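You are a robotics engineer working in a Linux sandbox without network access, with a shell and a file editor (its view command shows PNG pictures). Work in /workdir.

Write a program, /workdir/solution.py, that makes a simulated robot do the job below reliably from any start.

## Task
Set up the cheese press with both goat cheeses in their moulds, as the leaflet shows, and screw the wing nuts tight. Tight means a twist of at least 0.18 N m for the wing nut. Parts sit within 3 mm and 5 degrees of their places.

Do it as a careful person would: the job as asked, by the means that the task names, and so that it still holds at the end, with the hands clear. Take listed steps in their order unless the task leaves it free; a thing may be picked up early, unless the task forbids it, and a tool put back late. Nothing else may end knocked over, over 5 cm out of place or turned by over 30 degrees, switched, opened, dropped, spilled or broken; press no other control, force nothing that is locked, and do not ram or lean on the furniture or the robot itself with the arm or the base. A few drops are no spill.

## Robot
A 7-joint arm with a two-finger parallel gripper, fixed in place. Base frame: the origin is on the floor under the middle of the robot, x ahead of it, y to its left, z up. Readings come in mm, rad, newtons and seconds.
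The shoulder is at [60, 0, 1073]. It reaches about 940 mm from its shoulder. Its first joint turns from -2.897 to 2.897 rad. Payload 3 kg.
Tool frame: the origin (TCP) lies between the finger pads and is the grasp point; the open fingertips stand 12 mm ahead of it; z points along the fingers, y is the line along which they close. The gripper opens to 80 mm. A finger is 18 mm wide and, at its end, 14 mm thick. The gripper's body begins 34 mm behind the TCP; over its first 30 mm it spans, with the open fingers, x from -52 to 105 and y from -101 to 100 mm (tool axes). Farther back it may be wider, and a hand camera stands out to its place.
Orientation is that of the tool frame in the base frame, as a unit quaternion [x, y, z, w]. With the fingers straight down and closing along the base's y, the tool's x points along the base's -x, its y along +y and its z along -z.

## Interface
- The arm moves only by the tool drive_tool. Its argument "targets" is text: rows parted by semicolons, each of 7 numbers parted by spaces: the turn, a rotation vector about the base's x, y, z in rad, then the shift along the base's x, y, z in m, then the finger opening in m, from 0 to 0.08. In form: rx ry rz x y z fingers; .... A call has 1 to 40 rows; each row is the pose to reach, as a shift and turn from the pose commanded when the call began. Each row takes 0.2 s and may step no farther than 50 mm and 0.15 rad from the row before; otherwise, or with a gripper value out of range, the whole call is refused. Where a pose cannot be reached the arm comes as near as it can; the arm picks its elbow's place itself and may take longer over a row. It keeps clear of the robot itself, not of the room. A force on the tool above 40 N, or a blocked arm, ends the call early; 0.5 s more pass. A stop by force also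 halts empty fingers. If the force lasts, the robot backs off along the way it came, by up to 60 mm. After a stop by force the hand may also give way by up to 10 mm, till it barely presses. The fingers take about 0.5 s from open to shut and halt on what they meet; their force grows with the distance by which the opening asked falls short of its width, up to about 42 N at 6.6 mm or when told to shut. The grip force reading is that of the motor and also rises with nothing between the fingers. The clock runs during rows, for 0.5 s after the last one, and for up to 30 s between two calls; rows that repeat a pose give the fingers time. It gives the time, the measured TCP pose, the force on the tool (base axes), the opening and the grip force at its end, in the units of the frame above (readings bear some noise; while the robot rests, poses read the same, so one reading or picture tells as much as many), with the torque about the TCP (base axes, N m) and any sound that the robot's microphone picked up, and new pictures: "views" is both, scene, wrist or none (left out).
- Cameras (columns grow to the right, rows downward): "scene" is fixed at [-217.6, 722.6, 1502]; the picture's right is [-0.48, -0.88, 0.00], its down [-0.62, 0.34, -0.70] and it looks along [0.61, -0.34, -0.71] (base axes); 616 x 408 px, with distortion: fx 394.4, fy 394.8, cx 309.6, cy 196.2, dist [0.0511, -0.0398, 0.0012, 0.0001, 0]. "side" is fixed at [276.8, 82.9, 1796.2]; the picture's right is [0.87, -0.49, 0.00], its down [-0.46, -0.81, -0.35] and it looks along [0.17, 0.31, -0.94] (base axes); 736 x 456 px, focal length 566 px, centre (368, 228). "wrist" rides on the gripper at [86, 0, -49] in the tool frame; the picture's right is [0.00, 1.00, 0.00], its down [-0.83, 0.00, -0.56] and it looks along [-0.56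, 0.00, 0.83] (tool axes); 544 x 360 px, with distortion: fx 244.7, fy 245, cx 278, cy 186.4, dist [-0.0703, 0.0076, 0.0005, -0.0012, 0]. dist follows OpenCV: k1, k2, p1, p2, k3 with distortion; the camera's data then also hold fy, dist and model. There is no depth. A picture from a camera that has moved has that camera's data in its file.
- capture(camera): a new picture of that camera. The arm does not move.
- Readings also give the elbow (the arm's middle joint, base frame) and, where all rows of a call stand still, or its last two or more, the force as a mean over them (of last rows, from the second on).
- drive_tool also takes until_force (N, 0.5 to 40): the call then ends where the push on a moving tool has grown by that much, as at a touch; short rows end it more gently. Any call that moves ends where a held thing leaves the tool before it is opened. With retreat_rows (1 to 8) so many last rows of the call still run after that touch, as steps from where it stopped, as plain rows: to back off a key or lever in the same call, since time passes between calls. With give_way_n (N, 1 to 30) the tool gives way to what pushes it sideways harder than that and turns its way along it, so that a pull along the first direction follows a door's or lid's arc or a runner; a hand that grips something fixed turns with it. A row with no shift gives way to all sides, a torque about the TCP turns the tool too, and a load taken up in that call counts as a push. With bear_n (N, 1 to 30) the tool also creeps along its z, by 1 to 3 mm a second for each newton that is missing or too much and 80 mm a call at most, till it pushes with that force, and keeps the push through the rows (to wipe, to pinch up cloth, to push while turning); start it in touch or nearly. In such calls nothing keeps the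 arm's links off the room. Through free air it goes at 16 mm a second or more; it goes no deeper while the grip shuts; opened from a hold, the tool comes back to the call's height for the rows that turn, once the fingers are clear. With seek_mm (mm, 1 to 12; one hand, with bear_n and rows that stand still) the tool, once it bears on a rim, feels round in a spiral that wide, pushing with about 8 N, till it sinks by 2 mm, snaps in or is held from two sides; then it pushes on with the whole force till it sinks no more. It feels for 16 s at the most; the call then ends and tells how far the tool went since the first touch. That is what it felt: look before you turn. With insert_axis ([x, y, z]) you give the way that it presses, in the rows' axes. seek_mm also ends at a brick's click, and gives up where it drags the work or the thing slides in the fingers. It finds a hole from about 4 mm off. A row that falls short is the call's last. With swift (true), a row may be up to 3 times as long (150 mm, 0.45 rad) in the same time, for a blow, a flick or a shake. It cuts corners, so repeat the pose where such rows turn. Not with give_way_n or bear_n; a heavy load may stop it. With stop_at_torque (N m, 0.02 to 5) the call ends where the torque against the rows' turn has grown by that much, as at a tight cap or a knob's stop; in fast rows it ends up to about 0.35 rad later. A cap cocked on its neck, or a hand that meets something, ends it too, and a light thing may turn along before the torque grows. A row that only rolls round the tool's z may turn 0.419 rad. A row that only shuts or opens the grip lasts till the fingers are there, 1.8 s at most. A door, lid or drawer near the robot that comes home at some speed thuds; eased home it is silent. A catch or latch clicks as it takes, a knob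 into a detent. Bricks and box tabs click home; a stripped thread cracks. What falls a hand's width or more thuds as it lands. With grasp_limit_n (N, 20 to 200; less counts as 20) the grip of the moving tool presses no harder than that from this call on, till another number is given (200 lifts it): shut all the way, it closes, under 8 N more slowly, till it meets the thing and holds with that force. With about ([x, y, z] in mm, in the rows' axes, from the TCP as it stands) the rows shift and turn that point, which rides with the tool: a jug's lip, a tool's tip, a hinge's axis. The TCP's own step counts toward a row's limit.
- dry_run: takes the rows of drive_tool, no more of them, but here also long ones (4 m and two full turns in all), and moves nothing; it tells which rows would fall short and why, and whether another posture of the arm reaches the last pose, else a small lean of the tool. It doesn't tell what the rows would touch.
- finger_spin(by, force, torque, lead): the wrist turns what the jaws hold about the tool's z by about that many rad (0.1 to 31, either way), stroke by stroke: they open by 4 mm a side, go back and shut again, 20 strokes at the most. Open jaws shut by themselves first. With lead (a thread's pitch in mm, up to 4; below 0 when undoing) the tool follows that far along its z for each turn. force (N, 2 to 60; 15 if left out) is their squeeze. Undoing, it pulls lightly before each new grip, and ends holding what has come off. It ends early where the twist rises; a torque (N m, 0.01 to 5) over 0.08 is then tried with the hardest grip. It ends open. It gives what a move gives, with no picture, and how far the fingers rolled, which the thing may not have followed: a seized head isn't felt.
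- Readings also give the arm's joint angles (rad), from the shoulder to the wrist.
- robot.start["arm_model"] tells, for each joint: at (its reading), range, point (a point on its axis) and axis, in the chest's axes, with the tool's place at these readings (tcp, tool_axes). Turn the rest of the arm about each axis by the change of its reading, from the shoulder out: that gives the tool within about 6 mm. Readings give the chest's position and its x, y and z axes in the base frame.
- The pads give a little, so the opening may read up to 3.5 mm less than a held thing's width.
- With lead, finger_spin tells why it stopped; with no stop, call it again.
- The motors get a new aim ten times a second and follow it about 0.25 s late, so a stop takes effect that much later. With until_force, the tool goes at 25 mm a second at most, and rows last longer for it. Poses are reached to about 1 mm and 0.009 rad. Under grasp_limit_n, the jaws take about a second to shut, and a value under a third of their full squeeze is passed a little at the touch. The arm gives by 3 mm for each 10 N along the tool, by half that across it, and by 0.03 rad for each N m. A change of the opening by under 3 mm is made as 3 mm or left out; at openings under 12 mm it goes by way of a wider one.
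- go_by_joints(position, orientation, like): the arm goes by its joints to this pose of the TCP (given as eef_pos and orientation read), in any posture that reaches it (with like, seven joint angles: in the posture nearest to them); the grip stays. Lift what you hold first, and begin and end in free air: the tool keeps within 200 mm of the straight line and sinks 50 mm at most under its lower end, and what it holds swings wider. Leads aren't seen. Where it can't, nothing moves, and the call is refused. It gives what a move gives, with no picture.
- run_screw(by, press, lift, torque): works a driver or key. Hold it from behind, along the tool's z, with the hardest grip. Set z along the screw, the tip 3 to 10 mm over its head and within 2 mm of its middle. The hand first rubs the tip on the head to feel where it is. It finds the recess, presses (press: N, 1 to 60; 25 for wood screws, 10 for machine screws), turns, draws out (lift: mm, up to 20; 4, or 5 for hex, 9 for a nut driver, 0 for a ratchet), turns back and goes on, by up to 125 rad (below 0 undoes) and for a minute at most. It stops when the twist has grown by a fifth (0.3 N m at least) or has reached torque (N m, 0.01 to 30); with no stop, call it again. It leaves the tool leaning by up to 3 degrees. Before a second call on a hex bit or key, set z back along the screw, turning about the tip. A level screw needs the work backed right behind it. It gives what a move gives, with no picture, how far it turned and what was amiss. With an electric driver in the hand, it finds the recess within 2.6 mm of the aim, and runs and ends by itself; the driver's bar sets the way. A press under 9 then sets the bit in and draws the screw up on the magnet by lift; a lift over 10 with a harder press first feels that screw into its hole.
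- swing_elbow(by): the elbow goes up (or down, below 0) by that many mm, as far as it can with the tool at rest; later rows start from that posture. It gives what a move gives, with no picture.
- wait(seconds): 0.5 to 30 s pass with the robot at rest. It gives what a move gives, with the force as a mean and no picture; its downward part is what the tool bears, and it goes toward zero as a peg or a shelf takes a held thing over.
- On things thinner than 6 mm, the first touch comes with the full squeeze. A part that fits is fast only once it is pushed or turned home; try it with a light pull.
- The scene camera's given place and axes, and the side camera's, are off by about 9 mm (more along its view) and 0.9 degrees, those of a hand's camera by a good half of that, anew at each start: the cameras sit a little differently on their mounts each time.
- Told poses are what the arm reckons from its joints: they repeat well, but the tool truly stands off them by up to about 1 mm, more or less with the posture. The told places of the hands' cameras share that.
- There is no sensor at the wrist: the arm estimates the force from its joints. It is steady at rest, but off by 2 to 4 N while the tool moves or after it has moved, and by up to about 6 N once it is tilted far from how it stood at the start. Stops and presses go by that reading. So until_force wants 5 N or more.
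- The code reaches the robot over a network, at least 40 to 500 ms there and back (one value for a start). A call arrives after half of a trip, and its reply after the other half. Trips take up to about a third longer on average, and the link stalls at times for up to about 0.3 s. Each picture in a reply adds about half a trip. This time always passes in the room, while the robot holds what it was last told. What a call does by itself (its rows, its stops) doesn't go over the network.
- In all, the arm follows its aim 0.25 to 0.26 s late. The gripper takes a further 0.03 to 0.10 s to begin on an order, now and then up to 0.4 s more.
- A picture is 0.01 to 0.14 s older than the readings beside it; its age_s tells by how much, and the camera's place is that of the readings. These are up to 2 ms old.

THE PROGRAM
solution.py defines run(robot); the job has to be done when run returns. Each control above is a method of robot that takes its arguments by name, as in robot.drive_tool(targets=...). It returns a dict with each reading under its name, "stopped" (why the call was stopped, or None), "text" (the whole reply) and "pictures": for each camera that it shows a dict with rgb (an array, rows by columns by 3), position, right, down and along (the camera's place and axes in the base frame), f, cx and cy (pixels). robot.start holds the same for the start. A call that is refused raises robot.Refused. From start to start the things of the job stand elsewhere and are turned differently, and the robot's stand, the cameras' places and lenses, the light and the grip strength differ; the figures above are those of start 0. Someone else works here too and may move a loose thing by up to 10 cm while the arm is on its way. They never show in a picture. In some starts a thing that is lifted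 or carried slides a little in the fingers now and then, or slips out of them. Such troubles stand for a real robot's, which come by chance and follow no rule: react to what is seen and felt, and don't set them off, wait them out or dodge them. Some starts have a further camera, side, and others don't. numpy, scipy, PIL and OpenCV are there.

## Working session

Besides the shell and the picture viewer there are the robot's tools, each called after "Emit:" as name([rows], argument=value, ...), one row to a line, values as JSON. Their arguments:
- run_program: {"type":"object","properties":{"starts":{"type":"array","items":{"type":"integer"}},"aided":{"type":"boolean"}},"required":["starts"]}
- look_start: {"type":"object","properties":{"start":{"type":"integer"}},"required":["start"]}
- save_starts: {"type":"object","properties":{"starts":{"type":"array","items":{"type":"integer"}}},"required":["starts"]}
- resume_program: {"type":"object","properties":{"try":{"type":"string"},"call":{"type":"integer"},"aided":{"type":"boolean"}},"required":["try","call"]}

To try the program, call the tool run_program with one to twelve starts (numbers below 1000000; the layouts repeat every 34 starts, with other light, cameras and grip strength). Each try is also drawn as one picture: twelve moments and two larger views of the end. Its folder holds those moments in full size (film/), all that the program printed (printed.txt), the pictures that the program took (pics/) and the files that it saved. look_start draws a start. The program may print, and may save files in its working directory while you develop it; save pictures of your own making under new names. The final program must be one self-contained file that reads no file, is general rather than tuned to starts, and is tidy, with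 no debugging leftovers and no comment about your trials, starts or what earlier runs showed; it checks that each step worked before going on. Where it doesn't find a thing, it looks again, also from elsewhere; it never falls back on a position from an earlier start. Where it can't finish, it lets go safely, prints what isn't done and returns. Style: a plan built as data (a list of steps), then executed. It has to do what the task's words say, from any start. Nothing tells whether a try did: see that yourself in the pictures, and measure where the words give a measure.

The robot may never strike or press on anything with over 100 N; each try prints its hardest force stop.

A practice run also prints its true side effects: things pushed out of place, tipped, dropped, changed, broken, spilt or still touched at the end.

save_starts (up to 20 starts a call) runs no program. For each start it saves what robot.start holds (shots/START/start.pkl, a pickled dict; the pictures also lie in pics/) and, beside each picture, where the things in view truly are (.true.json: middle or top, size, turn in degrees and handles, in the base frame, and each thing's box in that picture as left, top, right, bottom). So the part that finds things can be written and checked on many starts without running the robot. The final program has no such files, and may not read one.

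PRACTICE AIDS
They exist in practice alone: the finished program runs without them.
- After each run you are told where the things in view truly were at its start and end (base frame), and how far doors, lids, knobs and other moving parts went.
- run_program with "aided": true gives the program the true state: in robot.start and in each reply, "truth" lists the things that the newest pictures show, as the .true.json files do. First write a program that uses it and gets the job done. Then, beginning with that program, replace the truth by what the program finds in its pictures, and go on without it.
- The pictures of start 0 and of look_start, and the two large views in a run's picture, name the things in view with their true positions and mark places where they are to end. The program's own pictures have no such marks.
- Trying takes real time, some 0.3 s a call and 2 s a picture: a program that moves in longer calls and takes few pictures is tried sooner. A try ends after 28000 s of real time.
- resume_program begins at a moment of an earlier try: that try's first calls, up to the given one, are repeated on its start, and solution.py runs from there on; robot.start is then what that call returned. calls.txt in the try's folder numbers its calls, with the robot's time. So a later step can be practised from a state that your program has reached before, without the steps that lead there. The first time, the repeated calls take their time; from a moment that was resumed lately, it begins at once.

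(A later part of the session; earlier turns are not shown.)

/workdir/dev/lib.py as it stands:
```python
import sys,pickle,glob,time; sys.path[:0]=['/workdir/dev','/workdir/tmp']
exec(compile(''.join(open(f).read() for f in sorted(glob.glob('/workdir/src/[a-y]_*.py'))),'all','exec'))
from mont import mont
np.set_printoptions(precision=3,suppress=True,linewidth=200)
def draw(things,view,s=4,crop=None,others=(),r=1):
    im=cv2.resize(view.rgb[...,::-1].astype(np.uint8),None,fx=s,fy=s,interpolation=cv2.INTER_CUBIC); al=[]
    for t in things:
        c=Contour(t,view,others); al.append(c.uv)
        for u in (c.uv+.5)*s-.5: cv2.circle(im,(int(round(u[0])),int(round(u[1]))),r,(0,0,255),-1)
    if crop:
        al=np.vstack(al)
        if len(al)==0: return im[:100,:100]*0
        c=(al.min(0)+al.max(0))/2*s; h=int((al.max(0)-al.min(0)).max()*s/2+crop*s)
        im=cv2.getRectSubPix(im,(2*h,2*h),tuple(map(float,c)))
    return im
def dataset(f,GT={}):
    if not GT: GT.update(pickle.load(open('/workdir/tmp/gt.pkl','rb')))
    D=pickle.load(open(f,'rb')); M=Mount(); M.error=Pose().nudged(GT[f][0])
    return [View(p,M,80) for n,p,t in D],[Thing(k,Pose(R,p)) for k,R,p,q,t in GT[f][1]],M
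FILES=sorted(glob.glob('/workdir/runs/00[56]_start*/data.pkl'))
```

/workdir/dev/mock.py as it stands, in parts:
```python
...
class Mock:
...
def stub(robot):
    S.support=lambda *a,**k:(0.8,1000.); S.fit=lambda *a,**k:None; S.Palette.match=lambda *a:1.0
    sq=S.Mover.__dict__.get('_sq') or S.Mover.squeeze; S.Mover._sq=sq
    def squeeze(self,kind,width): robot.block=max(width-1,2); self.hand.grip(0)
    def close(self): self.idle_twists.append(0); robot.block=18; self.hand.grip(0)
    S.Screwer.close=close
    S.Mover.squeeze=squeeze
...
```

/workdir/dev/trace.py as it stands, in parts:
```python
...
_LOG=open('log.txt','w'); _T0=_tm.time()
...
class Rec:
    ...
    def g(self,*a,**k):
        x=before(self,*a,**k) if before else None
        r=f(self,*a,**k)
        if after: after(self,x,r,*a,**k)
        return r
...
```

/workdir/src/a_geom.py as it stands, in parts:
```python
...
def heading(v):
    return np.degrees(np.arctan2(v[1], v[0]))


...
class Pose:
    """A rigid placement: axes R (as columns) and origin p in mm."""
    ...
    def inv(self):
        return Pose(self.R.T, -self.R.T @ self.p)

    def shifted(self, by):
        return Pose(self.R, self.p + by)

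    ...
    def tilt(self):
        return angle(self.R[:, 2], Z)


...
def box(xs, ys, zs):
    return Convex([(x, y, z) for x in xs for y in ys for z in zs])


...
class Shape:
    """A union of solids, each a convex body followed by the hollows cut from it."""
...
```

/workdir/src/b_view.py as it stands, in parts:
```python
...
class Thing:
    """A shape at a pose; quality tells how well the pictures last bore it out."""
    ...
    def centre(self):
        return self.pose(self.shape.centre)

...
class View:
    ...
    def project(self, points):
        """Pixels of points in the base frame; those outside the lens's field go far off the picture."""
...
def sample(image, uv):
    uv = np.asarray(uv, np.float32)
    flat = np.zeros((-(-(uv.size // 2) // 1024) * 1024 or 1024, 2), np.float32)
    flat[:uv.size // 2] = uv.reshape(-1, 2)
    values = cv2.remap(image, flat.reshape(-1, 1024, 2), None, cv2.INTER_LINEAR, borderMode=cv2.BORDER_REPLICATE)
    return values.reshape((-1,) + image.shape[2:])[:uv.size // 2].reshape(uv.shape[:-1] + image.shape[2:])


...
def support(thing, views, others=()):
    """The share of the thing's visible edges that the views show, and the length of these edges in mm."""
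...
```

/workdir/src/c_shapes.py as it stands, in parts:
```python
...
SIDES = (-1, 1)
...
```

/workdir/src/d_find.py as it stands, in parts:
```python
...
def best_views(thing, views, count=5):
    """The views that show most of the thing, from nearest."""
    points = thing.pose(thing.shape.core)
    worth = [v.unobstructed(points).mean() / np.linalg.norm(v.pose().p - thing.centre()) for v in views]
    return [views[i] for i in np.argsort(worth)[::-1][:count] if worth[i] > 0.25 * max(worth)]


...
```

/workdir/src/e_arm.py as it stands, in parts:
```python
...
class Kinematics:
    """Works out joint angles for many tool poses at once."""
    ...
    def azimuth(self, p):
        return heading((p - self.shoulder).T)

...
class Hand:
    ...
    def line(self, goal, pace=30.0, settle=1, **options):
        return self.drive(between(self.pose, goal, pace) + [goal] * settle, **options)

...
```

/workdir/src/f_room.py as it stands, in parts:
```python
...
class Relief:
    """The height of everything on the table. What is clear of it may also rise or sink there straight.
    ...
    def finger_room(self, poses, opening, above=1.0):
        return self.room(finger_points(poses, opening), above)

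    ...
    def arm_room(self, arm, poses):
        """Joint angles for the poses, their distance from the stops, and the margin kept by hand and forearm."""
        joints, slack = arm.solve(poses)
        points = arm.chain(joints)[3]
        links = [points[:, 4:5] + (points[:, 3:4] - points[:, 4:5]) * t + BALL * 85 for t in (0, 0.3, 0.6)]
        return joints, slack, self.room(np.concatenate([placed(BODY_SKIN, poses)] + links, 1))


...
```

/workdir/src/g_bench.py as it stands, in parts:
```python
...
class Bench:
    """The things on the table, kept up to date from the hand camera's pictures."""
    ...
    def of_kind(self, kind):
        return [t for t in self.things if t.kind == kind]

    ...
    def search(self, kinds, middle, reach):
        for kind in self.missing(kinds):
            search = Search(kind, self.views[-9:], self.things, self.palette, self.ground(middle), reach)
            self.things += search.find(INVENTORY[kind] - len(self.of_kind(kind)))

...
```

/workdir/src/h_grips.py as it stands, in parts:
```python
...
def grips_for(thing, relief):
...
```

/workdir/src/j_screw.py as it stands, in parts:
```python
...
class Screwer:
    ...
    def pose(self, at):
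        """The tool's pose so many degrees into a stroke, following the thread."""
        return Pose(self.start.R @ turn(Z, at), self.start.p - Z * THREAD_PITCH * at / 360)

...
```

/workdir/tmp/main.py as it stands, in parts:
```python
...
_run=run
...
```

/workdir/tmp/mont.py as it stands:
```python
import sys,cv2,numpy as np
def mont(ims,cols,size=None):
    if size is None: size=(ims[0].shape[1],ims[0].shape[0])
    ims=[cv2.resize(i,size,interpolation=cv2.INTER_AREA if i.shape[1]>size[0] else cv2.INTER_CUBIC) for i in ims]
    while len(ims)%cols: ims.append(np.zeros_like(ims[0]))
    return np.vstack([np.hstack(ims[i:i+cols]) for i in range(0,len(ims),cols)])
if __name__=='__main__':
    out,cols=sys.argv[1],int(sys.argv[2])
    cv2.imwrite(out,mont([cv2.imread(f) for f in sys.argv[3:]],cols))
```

```bash
cd /workdir && cat > dev/cover.py <<'E'
# planner coverage: whole plan on the kinematic mock, with surveyed poses
import sys,pickle,re,time,io,contextlib
sys.path.insert(0,'/workdir/dev')
from mock import *
GT=pickle.load(open('/workdir/tmp/gt.pkl','rb'))
def one(n,things):
    robot=Mock(pickle.load(open(f'/workdir/shots/{n}/start.pkl','rb'))); stub(robot)
    def survey(b):
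        b.things=[]
        for k,R,p in things:
            t=S.Thing(k,Pose(R,p)); t.quality=.8; b.things.append(t)
        b.base=b.of_kind('base')[0]; b.hand.line(b.hand.pose.shifted(Z*90))
    S.Bench.survey=survey
    S._LOG=io.StringIO(); t=time.time(); out=io.StringIO()
    with contextlib.redirect_stdout(out): S._run(S.Rec(robot))
    L=S._LOG.getvalue().split('\n')
    print(n,'t %.0f cpu %.0f'%(robot.t,time.time()-t),' '.join(l.split()[2][:3]+(':rest' if 'rest' in l else '')+(':NONE' if 'None' in l else ':'+l.split()[-1]) for l in L if 'CHOOSE' in l))
    for l in out.getvalue().split('\n'):
        if l and 'took a twist' not in l and 'is set up' not in l: print('    ',l[:150])
    sys.stdout.flush()
if __name__=='__main__':
    for f,(m,th) in GT.items():
        n=int(re.search(r'start(\d+)',f).group(1))
        if len(sys.argv)>1 and str(n) not in sys.argv[1:]: continue
        one(n,[x[:3] for x in th])
E
(python3 dev/cover.py 4 6 11 13 18 19 20 > tmp/c1.txt 2>&1 & python3 dev/cover.py 26 29 31 33 7 8 9 > tmp/c2.txt 2>&1; wait); cat tmp/c1.txt tmp/c2.txt
```

```text
4 t 628 cpu 24 pan:2 mou:0 mou:1 che:2 che:20 fol:0 fol:0 bar:1 nut:5 nut:NONE nut:rest:15 nut:0
6 t 687 cpu 32 pan:14 mou:0 mou:0 che:1 che:0 fol:10 fol:39 bar:1 nut:NONE nut:rest:NONE nut:rest:40 nut:NONE nut:rest:0 nut:5 nut:5
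11 t 253 cpu 19 pan:1 mou:0 mou:0 che:0 che:0 fol:1 fol:20 bar:NONE bar:rest:NONE bar:NONE bar:rest:NONE bar:NONE bar:rest:NONE bar:NONE bar:rest:NONE bar:NONE bar:rest:NONE
     Trying to lay the bar over the rods: the bar lies where the fingers can't take it.
     Trying to lay the bar over the rods: the bar lies where the fingers can't take it.
     Trying to lay the bar over the rods: the bar lies where the fingers can't take it.
     Trying to lay the bar over the rods: the bar lies where the fingers can't take it.
     Trying to lay the bar over the rods: the bar lies where the fingers can't take it.
     Not done: lay the bar over the rods; set a wing nut on the left rod; set a wing nut on the right rod; run the left nut down to the bar; run the right 
13 t 574 cpu 25 pan:2 mou:0 mou:0 che:1 che:1 fol:0 fol:0 bar:10 nut:5 nut:15
18 t 288 cpu 23 pan:1 mou:1 mou:0 che:0 che:1 fol:0 fol:1 bar:1 nut:NONE nut:rest:NONE nut:rest:NONE nut:NONE nut:rest:NONE nut:rest:NONE nut:NONE nut:rest:NONE nut:rest:NONE nut:NONE nut:rest:NONE nut:rest:NONE nut:NONE nut:rest:NONE nut:rest:NONE
     Trying to set a wing nut on the left rod: the nut lies where the fingers can't take it.
     Trying to set a wing nut on the left rod: the nut lies where the fingers can't take it.
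     Trying to set a wing nut on the left rod: the nut lies where the fingers can't take it.
     Trying to set a wing nut on the left rod: the nut lies where the fingers can't take it.
     Trying to set a wing nut on the left rod: the nut lies where the fingers can't take it.
     Not done: set a wing nut on the left rod; set a wing nut on the right rod; run the left nut down to the bar; run the right nut down to the bar; tighte
19 t 357 cpu 28 pan:1 mou:0 mou:0 che:0 che:0 fol:0 fol:16 bar:1 nut:NONE nut:rest:5 nut:0 nut:NONE nut:rest:NONE nut:NONE nut:rest:NONE nut:NONE nut:rest:NONE nut:NONE nut:rest:NONE nut:NONE nut:rest:NONE
     Trying to set a wing nut on the right rod: the nut lies where the fingers can't take it.
     Trying to set a wing nut on the right rod: the nut lies where the fingers can't take it.
     Trying to set a wing nut on the right rod: the nut lies where the fingers can't take it.
     Trying to set a wing nut on the right rod: the nut lies where the fingers can't take it.
     Trying to set a wing nut on the right rod: the nut lies where the fingers can't take it.
     Not done: set a wing nut on the right rod; run the left nut down to the bar; run the right nut down to the bar; tighten the right nut; tighten the lef
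20 t 242 cpu 21 pan:5 mou:0 mou:0 che:0 che:1 fol:1 fol:9 bar:NONE bar:rest:NONE bar:NONE bar:rest:NONE bar:NONE bar:rest:NONE bar:NONE bar:rest:NONE bar:NONE bar:rest:NONE
     Trying to lay the bar over the rods: the bar lies where the fingers can't take it.
     Trying to lay the bar over the rods: the bar lies where the fingers can't take it.
     Trying to lay the bar over the rods: the bar lies where the fingers can't take it.
     Trying to lay the bar over the rods: the bar lies where the fingers can't take it.
     Trying to lay the bar over the rods: the bar lies where the fingers can't take it.
     Not done: lay the bar over the rods; set a wing nut on the left rod; set a wing nut on the right rod; run the left nut down to the bar; run the right 
26 t 649 cpu 30 pan:6 mou:0 mou:0 che:0 che:1 fol:1 fol:6 bar:10 nut:NONE nut:rest:5 nut:5 nut:NONE nut:rest:10 nut:0
29 t 241 cpu 17 pan:8 mou:1 mou:14 che:9 che:17 fol:1 fol:1 bar:NONE bar:rest:NONE bar:NONE bar:rest:NONE bar:NONE bar:rest:NONE bar:NONE bar:rest:NONE bar:NONE bar:rest:NONE
     Trying to lay the bar over the rods: the bar lies where the fingers can't take it.
     Trying to lay the bar over the rods: the bar lies where the fingers can't take it.
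     Trying to lay the bar over the rods: the bar lies where the fingers can't take it.
     Trying to lay the bar over the rods: the bar lies where the fingers can't take it.
     Trying to lay the bar over the rods: the bar lies where the fingers can't take it.
     Not done: lay the bar over the rods; set a wing nut on the left rod; set a wing nut on the right rod; run the left nut down to the bar; run the right 
31 t 602 cpu 24 pan:10 mou:0 mou:0 che:1 che:1 fol:0 fol:1 bar:1 nut:5 nut:5
33 t 255 cpu 22 pan:1 mou:0 mou:0 che:0 che:1 fol:0 fol:18 bar:NONE bar:rest:NONE bar:NONE bar:rest:NONE bar:NONE bar:rest:NONE bar:NONE bar:rest:NONE bar:NONE bar:rest:NONE
     Trying to lay the bar over the rods: the bar lies where the fingers can't take it.
     Trying to lay the bar over the rods: the bar lies where the fingers can't take it.
     Trying to lay the bar over the rods: the bar lies where the fingers can't take it.
     Trying to lay the bar over the rods: the bar lies where the fingers can't take it.
     Trying to lay the bar over the rods: the bar lies where the fingers can't take it.
     Not done: lay the bar over the rods; set a wing nut on the left rod; set a wing nut on the right rod; run the left nut down to the bar; run the right 
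     UNREACHABLE [ 413.82   718.479 1020.   ]
7 t 304 cpu 20 pan:1 mou:0 mou:0 che:1 che:7 fol:13 fol:1 bar:10 nut:5 nut:NONE nut:rest:NONE nut:NONE nut:rest:NONE nut:NONE nut:rest:NONE nut:NONE nut:rest:NONE nut:NONE nut:rest:NONE
     Trying to set a wing nut on the right rod: the nut lies where the fingers can't take it.
     Trying to set a wing nut on the right rod: the nut lies where the fingers can't take it.
     Trying to set a wing nut on the right rod: the nut lies where the fingers can't take it.
     Trying to set a wing nut on the right rod: the nut lies where the fingers can't take it.
     Trying to set a wing nut on the right rod: the nut lies where the fingers can't take it.
     Not done: set a wing nut on the right rod; run the left nut down to the bar; run the right nut down to the bar; tighten the right nut; tighten the lef
8 t 293 cpu 25 pan:6 mou:0 mou:16 che:0 che:1 fol:1 fol:10 bar:4 nut:NONE nut:rest:NONE nut:rest:NONE nut:NONE nut:rest:NONE nut:rest:NONE nut:NONE nut:rest:NONE nut:rest:NONE nut:NONE nut:rest:NONE nut:rest:NONE nut:NONE nut:rest:NONE nut:rest:NONE
     Trying to set a wing nut on the left rod: the nut lies where the fingers can't take it.
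     Trying to set a wing nut on the left rod: the nut lies where the fingers can't take it.
     Trying to set a wing nut on the left rod: the nut lies where the fingers can't take it.
     Trying to set a wing nut on the left rod: the nut lies where the fingers can't take it.
     Trying to set a wing nut on the left rod: the nut lies where the fingers can't take it.
     Not done: set a wing nut on the left rod; set a wing nut on the right rod; run the left nut down to the bar; run the right nut down to the bar; tighte
9 t 249 cpu 18 pan:1 mou:0 mou:0 che:1 che:1 fol:0 fol:1 bar:NONE bar:rest:NONE bar:NONE bar:rest:NONE bar:NONE bar:rest:NONE bar:NONE bar:rest:NONE bar:NONE bar:rest:NONE
     Trying to lay the bar over the rods: the bar lies where the fingers can't take it.
     Trying to lay the bar over the rods: the bar lies where the fingers can't take it.
     Trying to lay the bar over the rods: the bar lies where the fingers can't take it.
     Trying to lay the bar over the rods: the bar lies where the fingers can't take it.
     Trying to lay the bar over the rods: the bar lies where the fingers can't take it.
     Not done: lay the bar over the rods; set a wing nut on the left rod; set a wing nut on the right rod; run the left nut down to the bar; run the right 
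```

```bash
cd /workdir && cat > tmp/b1.py <<'E'
import sys; sys.path.insert(0,'/workdir/dev')
from lib import *
import re
ims=[]
for f in FILES:
    n=int(re.search(r'start(\d+)',f).group(1))
    V,T,M=dataset(f)
    bar=[t for t in T if t.kind=='bar'][0]; mb=[t for t in T if t.kind=='mould board'][0]
    rel=mb.pose.inv()@bar.pose
    e=rel([(-118,0,0),(118,0,0)])
    rl=Relief([t for t in T if t is not bar],[t for t in T if t.kind=='base'][0].pose.p[2])
    ra=Relief(T,rl.table_z)
    G=grips_for(bar,rl); tools=[bar.pose@g.pose for g in G]
    fr=ra.finger_room(tools,44)
    print(n,'ends',e.round(0).tolist(),'tilt %.0f roll %.0f'%(bar.pose.tilt(),np.degrees(np.arcsin(bar.pose.R[2,1]))),'board z %.1f base z %.1f'%(mb.pose.p[2],rl.table_z),'room ok',(fr>=1.5).sum(),len(fr))
    if n in (11,20,29,33,9,8):
        v=best_views(bar,V)[0]; ims.append(cv2.resize(draw([bar,mb],v,3,None,T)[...],(816,540)))
cv2.imwrite('/workdir/tmp/v.png',np.vstack([np.hstack(ims[i:i+2]) for i in (0,2,4)]))
E
python3 tmp/b1.py
```

```text
4 ends [[171.0, 102.0, 15.0], [-65.0, 94.0, 16.0]] tilt 1 roll -1 board z 739.5 base z 740.4 room ok 162 162
6 ends [[-118.0, 96.0, 17.0], [118.0, 95.0, 16.0]] tilt 1 roll 1 board z 740.0 base z 741.6 room ok 162 162
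11 ends [[49.0, 141.0, 4.0], [-187.0, 133.0, 6.0]] tilt 19 roll 19 board z 738.9 base z 740.3 room ok 0 162
13 ends [[-94.0, 103.0, 16.0], [142.0, 98.0, 15.0]] tilt 1 roll 1 board z 740.1 base z 740.8 room ok 162 162
18 ends [[-118.0, 95.0, 16.0], [118.0, 96.0, 15.0]] tilt 1 roll 1 board z 739.9 base z 740.3 room ok 84 162
19 ends [[-99.0, 96.0, 16.0], [135.0, 120.0, 15.0]] tilt 1 roll 1 board z 739.7 base z 740.6 room ok 162 162
20 ends [[33.0, 180.0, 2.0], [-186.0, 92.0, 13.0]] tilt 6 roll 6 board z 740.0 base z 741.1 room ok 126 162
26 ends [[84.0, 97.0, 16.0], [-151.0, 88.0, 17.0]] tilt 1 roll -1 board z 738.4 base z 740.3 room ok 120 162
29 ends [[-153.0, 114.0, 0.0], [-149.0, -122.0, -0.0]] tilt 1 roll -1 board z 739.5 base z 740.5 room ok 0 162
31 ends [[89.0, 91.0, 16.0], [-146.0, 108.0, 17.0]] tilt 1 roll -1 board z 740.6 base z 741.5 room ok 162 162
33 ends [[59.0, 152.0, 7.0], [-171.0, 99.0, 19.0]] tilt 28 roll 28 board z 740.1 base z 740.9 room ok 0 162
7 ends [[-118.0, 96.0, 16.0], [118.0, 96.0, 15.0]] tilt 1 roll 1 board z 739.3 base z 740.2 room ok 156 162
8 ends [[-52.0, 81.0, 8.0], [182.0, 104.0, 23.0]] tilt 4 roll 1 board z 738.0 base z 739.1 room ok 98 162
9 ends [[57.0, 158.0, 6.0], [-170.0, 95.0, 17.0]] tilt 28 roll 27 board z 741.2 base z 741.4 room ok 0 162
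```

View /workdir/tmp/v.png

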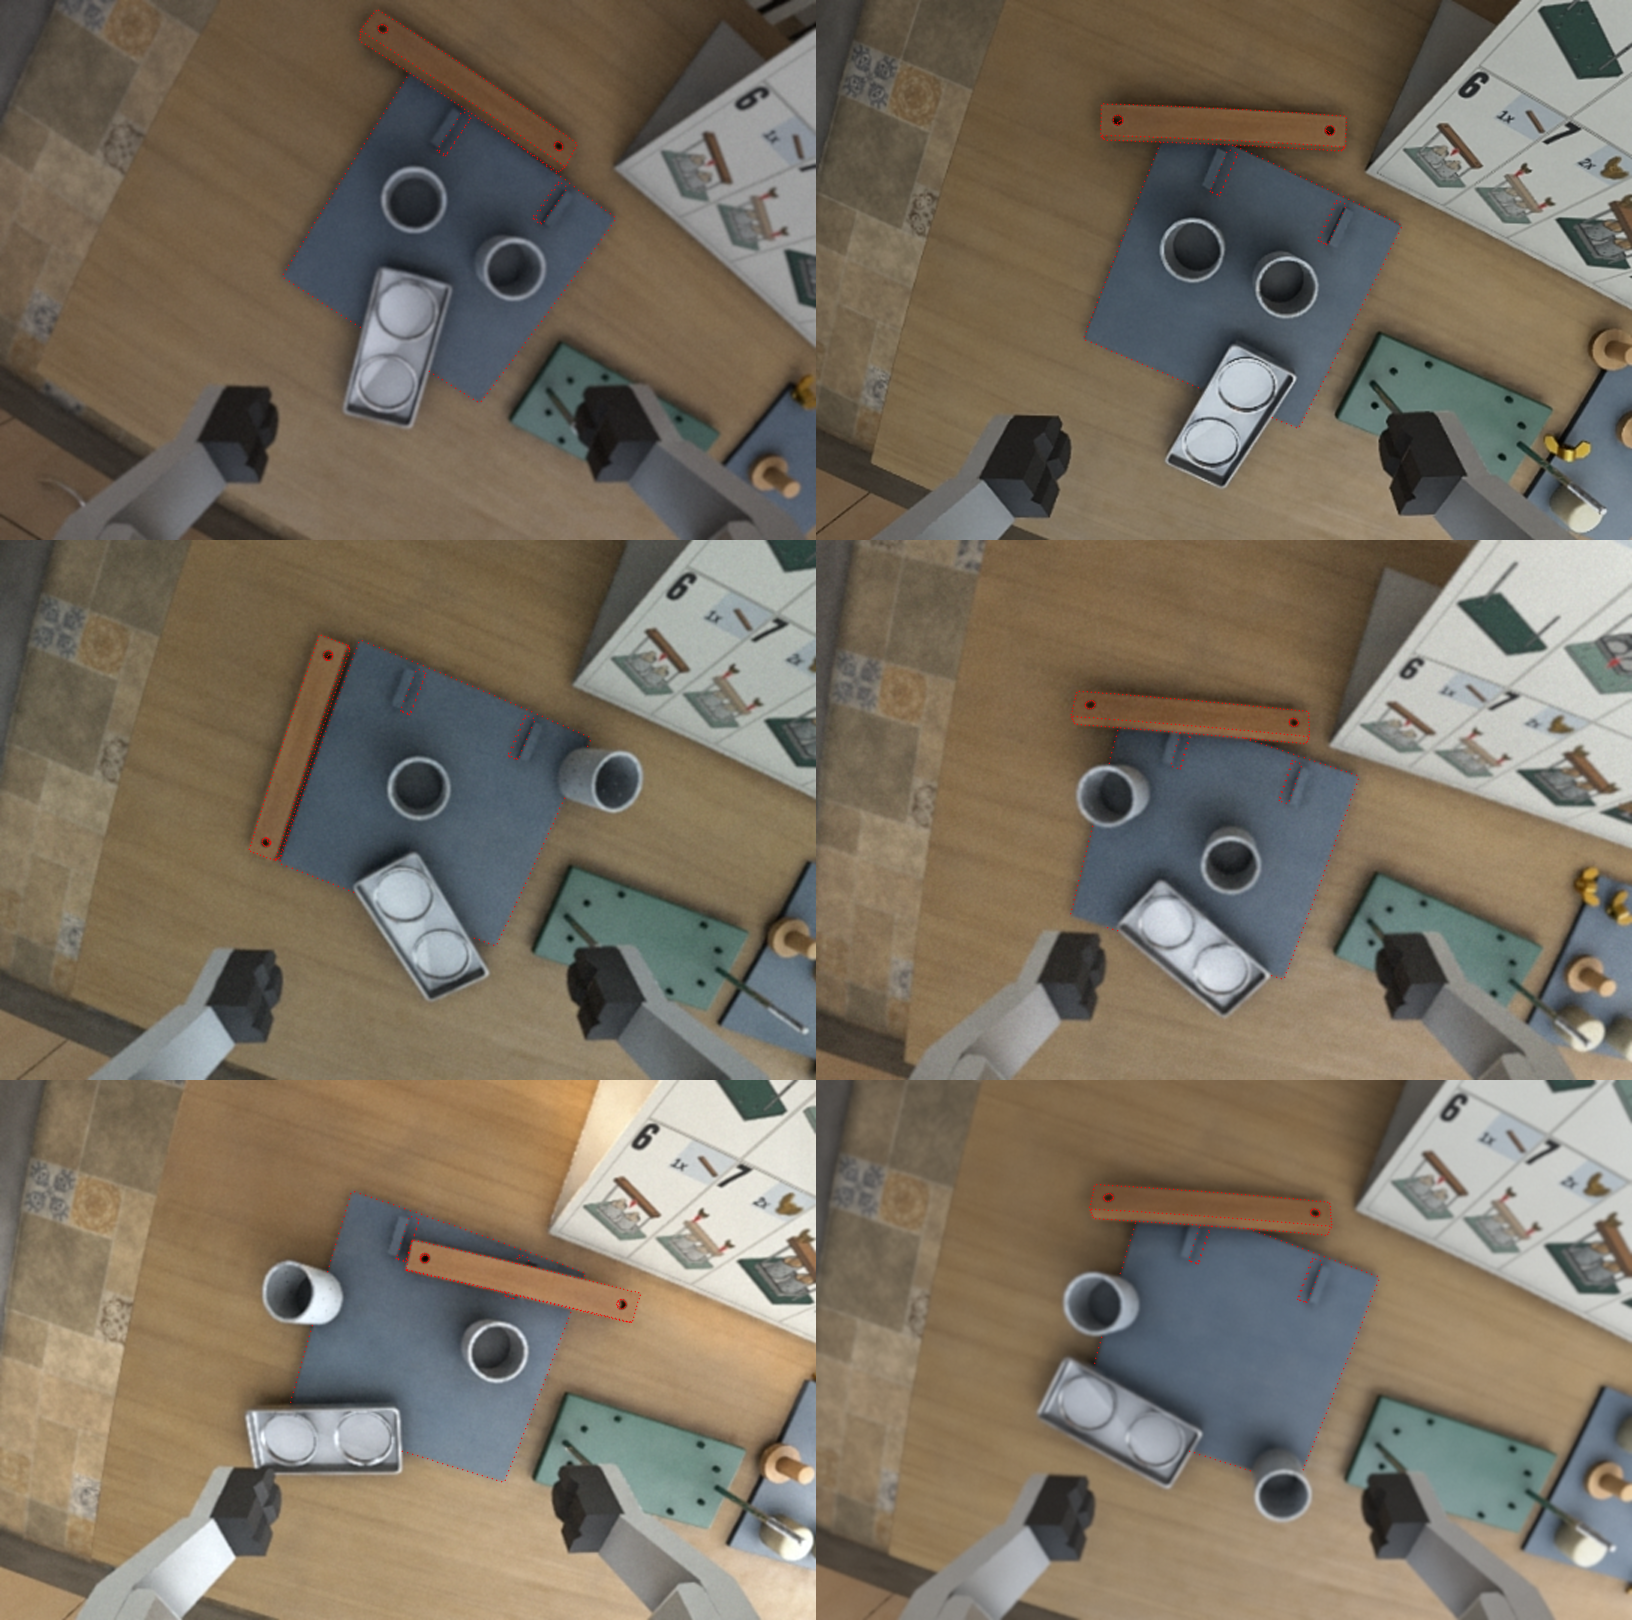

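```bash
cd /workdir && cat > tmp/b2.py <<'E'
import sys; sys.path.insert(0,'/workdir/dev')
from lib import *
import re
ims=[]
for f in FILES:
    n=int(re.search(r'start(\d+)',f).group(1))
    V,T,M=dataset(f); base=[t for t in T if t.kind=='base'][0]; cb=[t for t in T if t.kind=='curd board'][0]
    arm=Kinematics(pickle.load(open(f'/workdir/shots/{n}/start.pkl','rb')))
    for nut in [t for t in T if t.kind=='nut']:
        keep=[t for t in T if t.kind in('base','leaflet','curd board','mould board','nut')]
        rl=Relief([t for t in keep if t is not nut],base.pose.p[2]); ra=Relief(keep,rl.table_z)
        G=grips_for(nut,rl); tools=[nut.pose@g.pose for g in G]
        fr=np.array([ra.finger_room([t],g.opening)[0] for t,g in zip(tools,G)])
        if G: j,sl,room=ra.arm_room(arm,tools)
        tip=np.array([g.width>30 for g in G],bool)
        cnt=lambda m:'%d/%d'%((m&tip).sum(),(m&~tip).sum())
        print(n,'q%.2f'%nut.quality,'on board',cb.pose.inv()(nut.centre()).round(0),'base',base.pose.inv()(nut.centre())[:2].round(0),'tilt %.0f roll %.0f'%(nut.pose.tilt(),np.degrees(np.arcsin(nut.pose.R[2,0]))),'r %.0f'%np.hypot(*(nut.pose.p-arm.shoulder)[:2]),'axis rel %.0f'%((heading(nut.pose.R[:,2])-arm.azimuth(nut.pose.p)+180)%360-180),'grips',*([cnt(tip|True),cnt(fr>=1.5),cnt((fr>=1.5)&(sl>.03)),cnt((fr>=1.5)&(sl>.03)&(room>=4.5))] if G else []))
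        if n in (18,19,7,8):
            v=best_views(nut,V)[0]; ims.append(cv2.resize(draw([nut],v,6,25,T,0),(400,400)))
cv2.imwrite('/workdir/tmp/v.png',np.vstack([np.hstack(ims[i:i+4]) for i in (0,4)]))
E
python3 tmp/b2.py
```

```text
4 q0.00 on board [-48.  93.  19.] base [206. 138.] tilt 87 roll -3 r 781 axis rel -77 grips 114/126 114/44 72/20 48/18
4 q0.00 on board [109. -34.  10.] base [362.   8.] tilt 91 roll -17 r 784 axis rel -126 grips 0/126 0/38 0/26 0/23
6 q0.00 on board [-81.  96.  17.] base [172. 132.] tilt 89 roll -1 r 788 axis rel 12 grips 114/126 114/52 48/32 27/12
6 q0.00 on board [-107.   11.   10.] base [145.  47.] tilt 134 roll -1 r 713 axis rel 102 grips 6/0 6/0 6/0 1/0
11 q0.00 on board [-84. 111.  18.] base [184. 148.] tilt 90 roll -1 r 679 axis rel -26 grips 114/126 114/46 90/34 39/4
11 q0.00 on board [ 62. 111.  19.] base [329. 137.] tilt 92 roll 1 r 730 axis rel 111 grips 114/126 114/50 102/35 75/31
13 q0.00 on board [-81.  73.  18.] base [161. 117.] tilt 91 roll -0 r 705 axis rel -165 grips 114/126 114/48 81/44 54/37
13 q0.00 on board [-85. 131.  11.] base [154. 175.] tilt 2 roll 1 r 747 axis rel 158 grips 114/6 114/6 63/6 27/0
18 q0.00 on board [-107.   74.   10.] base [124. 116.] tilt 113 roll -10 r 587 axis rel 39 grips
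18 q0.00 on board [156.  79.  11.] base [387. 128.] tilt 90 roll 0 r 658 axis rel 38 grips 114/126 114/74 81/64 63/47
19 q0.00 on board [108.  -8.  10.] base [354.  -8.] tilt 89 roll 17 r 763 axis rel 15 grips 0/126 0/76 0/52 0/41
19 q0.00 on board [ 88. 131.   9.] base [345. 132.] tilt 89 roll -15 r 890 axis rel -133 grips 0/126 0/100 0/0 0/0
20 q0.00 on board [-98. -12.  17.] base [162.  18.] tilt 97 roll -37 r 581 axis rel 44 grips 0/12 0/4 0/4 0/4
20 q0.00 on board [66. 79. 18.] base [327. 109.] tilt 90 roll 17 r 746 axis rel -122 grips 18/126 18/32 12/26 12/22
26 q0.00 on board [-93.  70.  18.] base [177.  76.] tilt 90 roll 0 r 721 axis rel 70 grips 114/126 114/40 87/27 9/14
26 q0.00 on board [108.  68.  11.] base [375.  51.] tilt 90 roll -18 r 801 axis rel -162 grips 0/126 0/34 0/14 0/13
29 q0.00 on board [ -1. 124.   9.] base [257. 166.] tilt 90 roll -18 r 733 axis rel -117 grips 0/126 0/94 0/52 0/18
29 q0.00 on board [ 96. 124.  10.] base [353. 163.] tilt 89 roll -17 r 772 axis rel -63 grips 0/126 0/34 0/10 0/9
31 q0.00 on board [-70.  69.  18.] base [191.  90.] tilt 89 roll 1 r 672 axis rel 105 grips 114/126 114/46 102/39 87/34
31 q0.00 on board [-18.  94.  18.] base [244. 113.] tilt 90 roll 0 r 705 axis rel -2 grips 114/126 114/54 84/48 66/41
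33 q0.00 on board [-105.   99.    9.] base [135. 145.] tilt 90 roll -19 r 770 axis rel -63 grips 0/126 0/100 0/45 0/12
33 q0.00 on board [-58.  84.  18.] base [184. 137.] tilt 89 roll -0 r 767 axis rel -30 grips 114/126 114/50 66/30 54/26
7 q0.00 on board [-46.  82.  20.] base [196. 130.] tilt 1 roll -1 r 714 axis rel -102 grips 114/126 114/126 75/105 51/87
7 q0.00 on board [-38. 122.  10.] base [201. 171.] tilt 88 roll -2 r 764 axis rel -149 grips
8 q0.00 on board [-66. 126.   9.] base [200. 168.] tilt 133 roll -1 r 807 axis rel 45 grips
8 q0.00 on board [ 34. 103.  18.] base [299. 143.] tilt 91 roll -16 r 832 axis rel 93 grips 18/126 18/30 0/8 0/6
9 q0.00 on board [106.  98.  10.] base [349. 131.] tilt 93 roll -18 r 796 axis rel -60 grips
9 q0.00 on board [ 103. -112.   11.] base [344. -79.] tilt 87 roll -18 r 647 axis rel 166 grips 0/12 0/0 0/0 0/0
```

View /workdir/tmp/v.png

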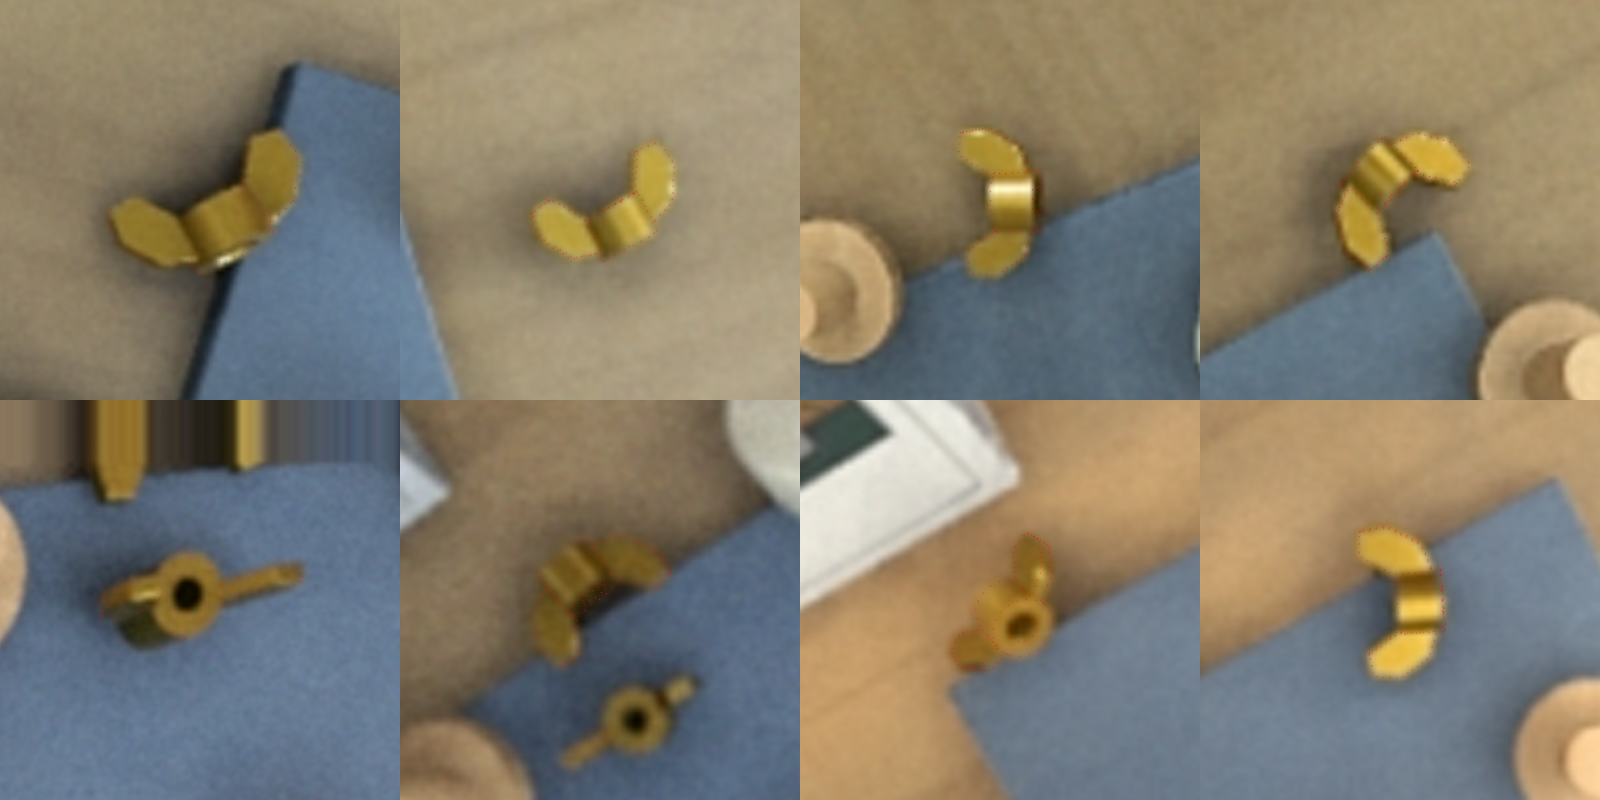

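```bash
cd /workdir && cat > tmp/b3.py <<'E'
import sys; sys.path.insert(0,'/workdir/dev')
from lib import *
import re
D=[dataset(f) for f in FILES if re.search(r'start(11|20|29|33|9)/',f)]
def score(x0,x1,y0,y1,h):
    sh=Shape([[box(sorted((s*x0,s*x1)),(y0,y1),(8,h))] for s in SIDES],3); tot=0
    for V,T,M in D:
        mb=[t for t in T if t.kind=='mould board'][0]; t=Thing('mould board',mb.pose); t.shape=sh
        tot+=support(t,best_views(mb,V),[o for o in T if o is not mb])[0]
    return tot/len(D)
p=[60,70,74,118,16]
for it in range(2):
    for i in range(5):
        c=[(score(*(p[:i]+[p[i]+d]+p[i+1:])),p[i]+d) for d in (-4,-3,-2,-1,0,1,2,3,4)]; p[i]=max(c)[1]
    print(p,max(c)[0])
for f in FILES:
    V,T,M=dataset(f); base=[t for t in T if t.kind=='base'][0]
    print(f[-12:-9],[(t.kind[:4],base.pose.inv()(t.pose.p).round(0).tolist(),round(heading((base.pose.R.T@t.pose.R)[:,0]))) for t in T if t.kind in('leaflet','mould board','curd board')])
E
python3 tmp/b3.py
```

```text
[64, 66, 76, 114, 15] 0.5177985577121478Traceback (most recent call last):
  File "/workdir/tmp/b3.py", line 14, in <module>
    c=[(score(*(p[:i]+[p[i]+d]+p[i+1:])),p[i]+d) for d in (-4,-3,-2,-1,0,1,2,3,4)]; p[i]=max(c)[1]
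        ~~~~~^^^^^^^^^^^^^^^^^^^^^^^^^^^
  File "/workdir/tmp/b3.py", line 6, in score
    sh=Shape([[box(sorted((s*x0,s*x1)),(y0,y1),(8,h))] for s in SIDES],3); tot=0
               ~~~^^^^^^^^^^^^^^^^^^^^^^^^^^^^^^^^^^^
  File "all", line 99, in box
  File "all", line 69, in __init__
  File "scipy/spatial/_qhull.pyx", line 2492, in scipy.spatial._qhull.ConvexHull.__init__
  File "scipy/spatial/_qhull.pyx", line 356, in scipy.spatial._qhull._Qhull.__init__
scipy.spatial._qhull.QhullError: QH6013 qhull input error: input is less than 3-dimensional since all points have the same x coordinate  -66

While executing:  | qhull i Qt
Options selected for Qhull 2020.2.r 2020/08/31:
  run-id 1531837490  incidence  Qtriangulate  _pre-merge  _zero-centrum
  _max-width 38  Error-roundoff 1.6e-13  _one-merge 1.1e-12
  _near-inside 5.5e-12  Visible-distance 3.1e-13  U-max-coplanar 3.1e-13
  Width-outside 6.3e-13  _wide-facet 1.9e-12  _maxoutside 1.3e-12
```

```bash
cd /workdir && cat > tmp/b3.py <<'E'
import sys; sys.path.insert(0,'/workdir/dev')
from lib import *
import re
D=[dataset(f) for f in FILES if re.search(r'start(11|20|29|33|9)/',f)]
ims=[]
for V,T,M in D[:4]:
    mb=[t for t in T if t.kind=='mould board'][0]
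    for v in best_views(mb,V)[:2]:
        g=np.moveaxis(np.mgrid[130:60:-0.25,-90:90:0.25],0,-1)[...,::-1]
        im=sample(v.rgb,v.project(mb.pose(np.dstack([g,np.full(g.shape[:2],16.)]))))[...,::-1]
        im=np.clip((im-im.mean())*3+128,0,255).astype(np.uint8).copy()
        for x in (-70,-60,60,70): cv2.line(im,(int((x+90)*4),0),(int((x+90)*4),30),(0,0,255))
        for y in (74,118): cv2.line(im,(300,int((130-y)*4)),(420,int((130-y)*4)),(0,0,255))
        ims.append(im)
cv2.imwrite('/workdir/tmp/v.png',np.vstack([np.hstack(ims[i:i+2]) for i in (0,2,4,6)]))
for f in FILES:
    V,T,M=dataset(f); base=[t for t in T if t.kind=='base'][0]
    print(f[-12:-9],[(t.kind[:4],base.pose.inv()(t.pose.p).round(0).tolist(),round(heading((base.pose.R.T@t.pose.R)[:,0]))) for t in T if t.kind in('leaflet','mould board','curd board')])
E
python3 tmp/b3.py
```

```text
rt4 [('moul', [-297.0, 42.0, -1.0], 1), ('curd', [253.0, 44.0, -1.0], -1), ('leaf', [-13.0, 205.0, 2.0], 4)]
rt6 [('moul', [-289.0, 50.0, -1.0], -1), ('curd', [252.0, 35.0, -2.0], -1), ('leaf', [-61.0, 197.0, 2.0], -3)]
t11 [('moul', [-280.0, 82.0, -1.0], -4), ('curd', [259.0, 31.0, -1.0], -4), ('leaf', [39.0, 216.0, 3.0], -6)]
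t13 [('moul', [-296.0, 33.0, -1.0], 3), ('curd', [245.0, 47.0, -1.0], 3), ('leaf', [-5.0, 202.0, 2.0], 6)]
t18 [('moul', [-307.0, 39.0, -1.0], 2), ('curd', [234.0, 45.0, -1.0], 2), ('leaf', [-27.0, 210.0, 1.0], 5)]
t19 [('moul', [-296.0, 58.0, -1.0], -6), ('curd', [247.0, 8.0, -2.0], -4), ('leaf', [18.0, 208.0, 2.0], -4)]
t20 [('moul', [-281.0, 42.0, -1.0], 0), ('curd', [261.0, 30.0, -2.0], 0), ('leaf', [2.0, 198.0, 2.0], 0)]
t26 [('moul', [-276.0, 69.0, -1.0], -7), ('curd', [261.0, -4.0, -2.0], -7), ('leaf', [22.0, 197.0, 2.0], -4)]
t29 [('moul', [-287.0, 66.0, -1.0], -2), ('curd', [254.0, 42.0, -1.0], -2), ('leaf', [18.0, 228.0, 2.0], 0)]
t31 [('moul', [-281.0, 48.0, -1.0], -2), ('curd', [259.0, 19.0, -1.0], -2), ('leaf', [-38.0, 207.0, 2.0], -6)]
t33 [('moul', [-301.0, 2.0, -1.0], 7), ('curd', [253.0, 61.0, -1.0], 8), ('leaf', [-21.0, 184.0, 2.0], 8)]
rt7 [('moul', [-293.0, 23.0, -1.0], 4), ('curd', [247.0, 51.0, -1.0], 4), ('leaf', [-33.0, 195.0, 3.0], 6)]
rt8 [('moul', [-277.0, 60.0, -1.0], -1), ('curd', [263.0, 41.0, -1.0], -1), ('leaf', [12.0, 204.0, 2.0], -1)]
rt9 [('moul', [-299.0, 50.0, -1.0], -1), ('curd', [242.0, 34.0, -1.0], -1), ('leaf', [-6.0, 218.0, 3.0], -3)]
```

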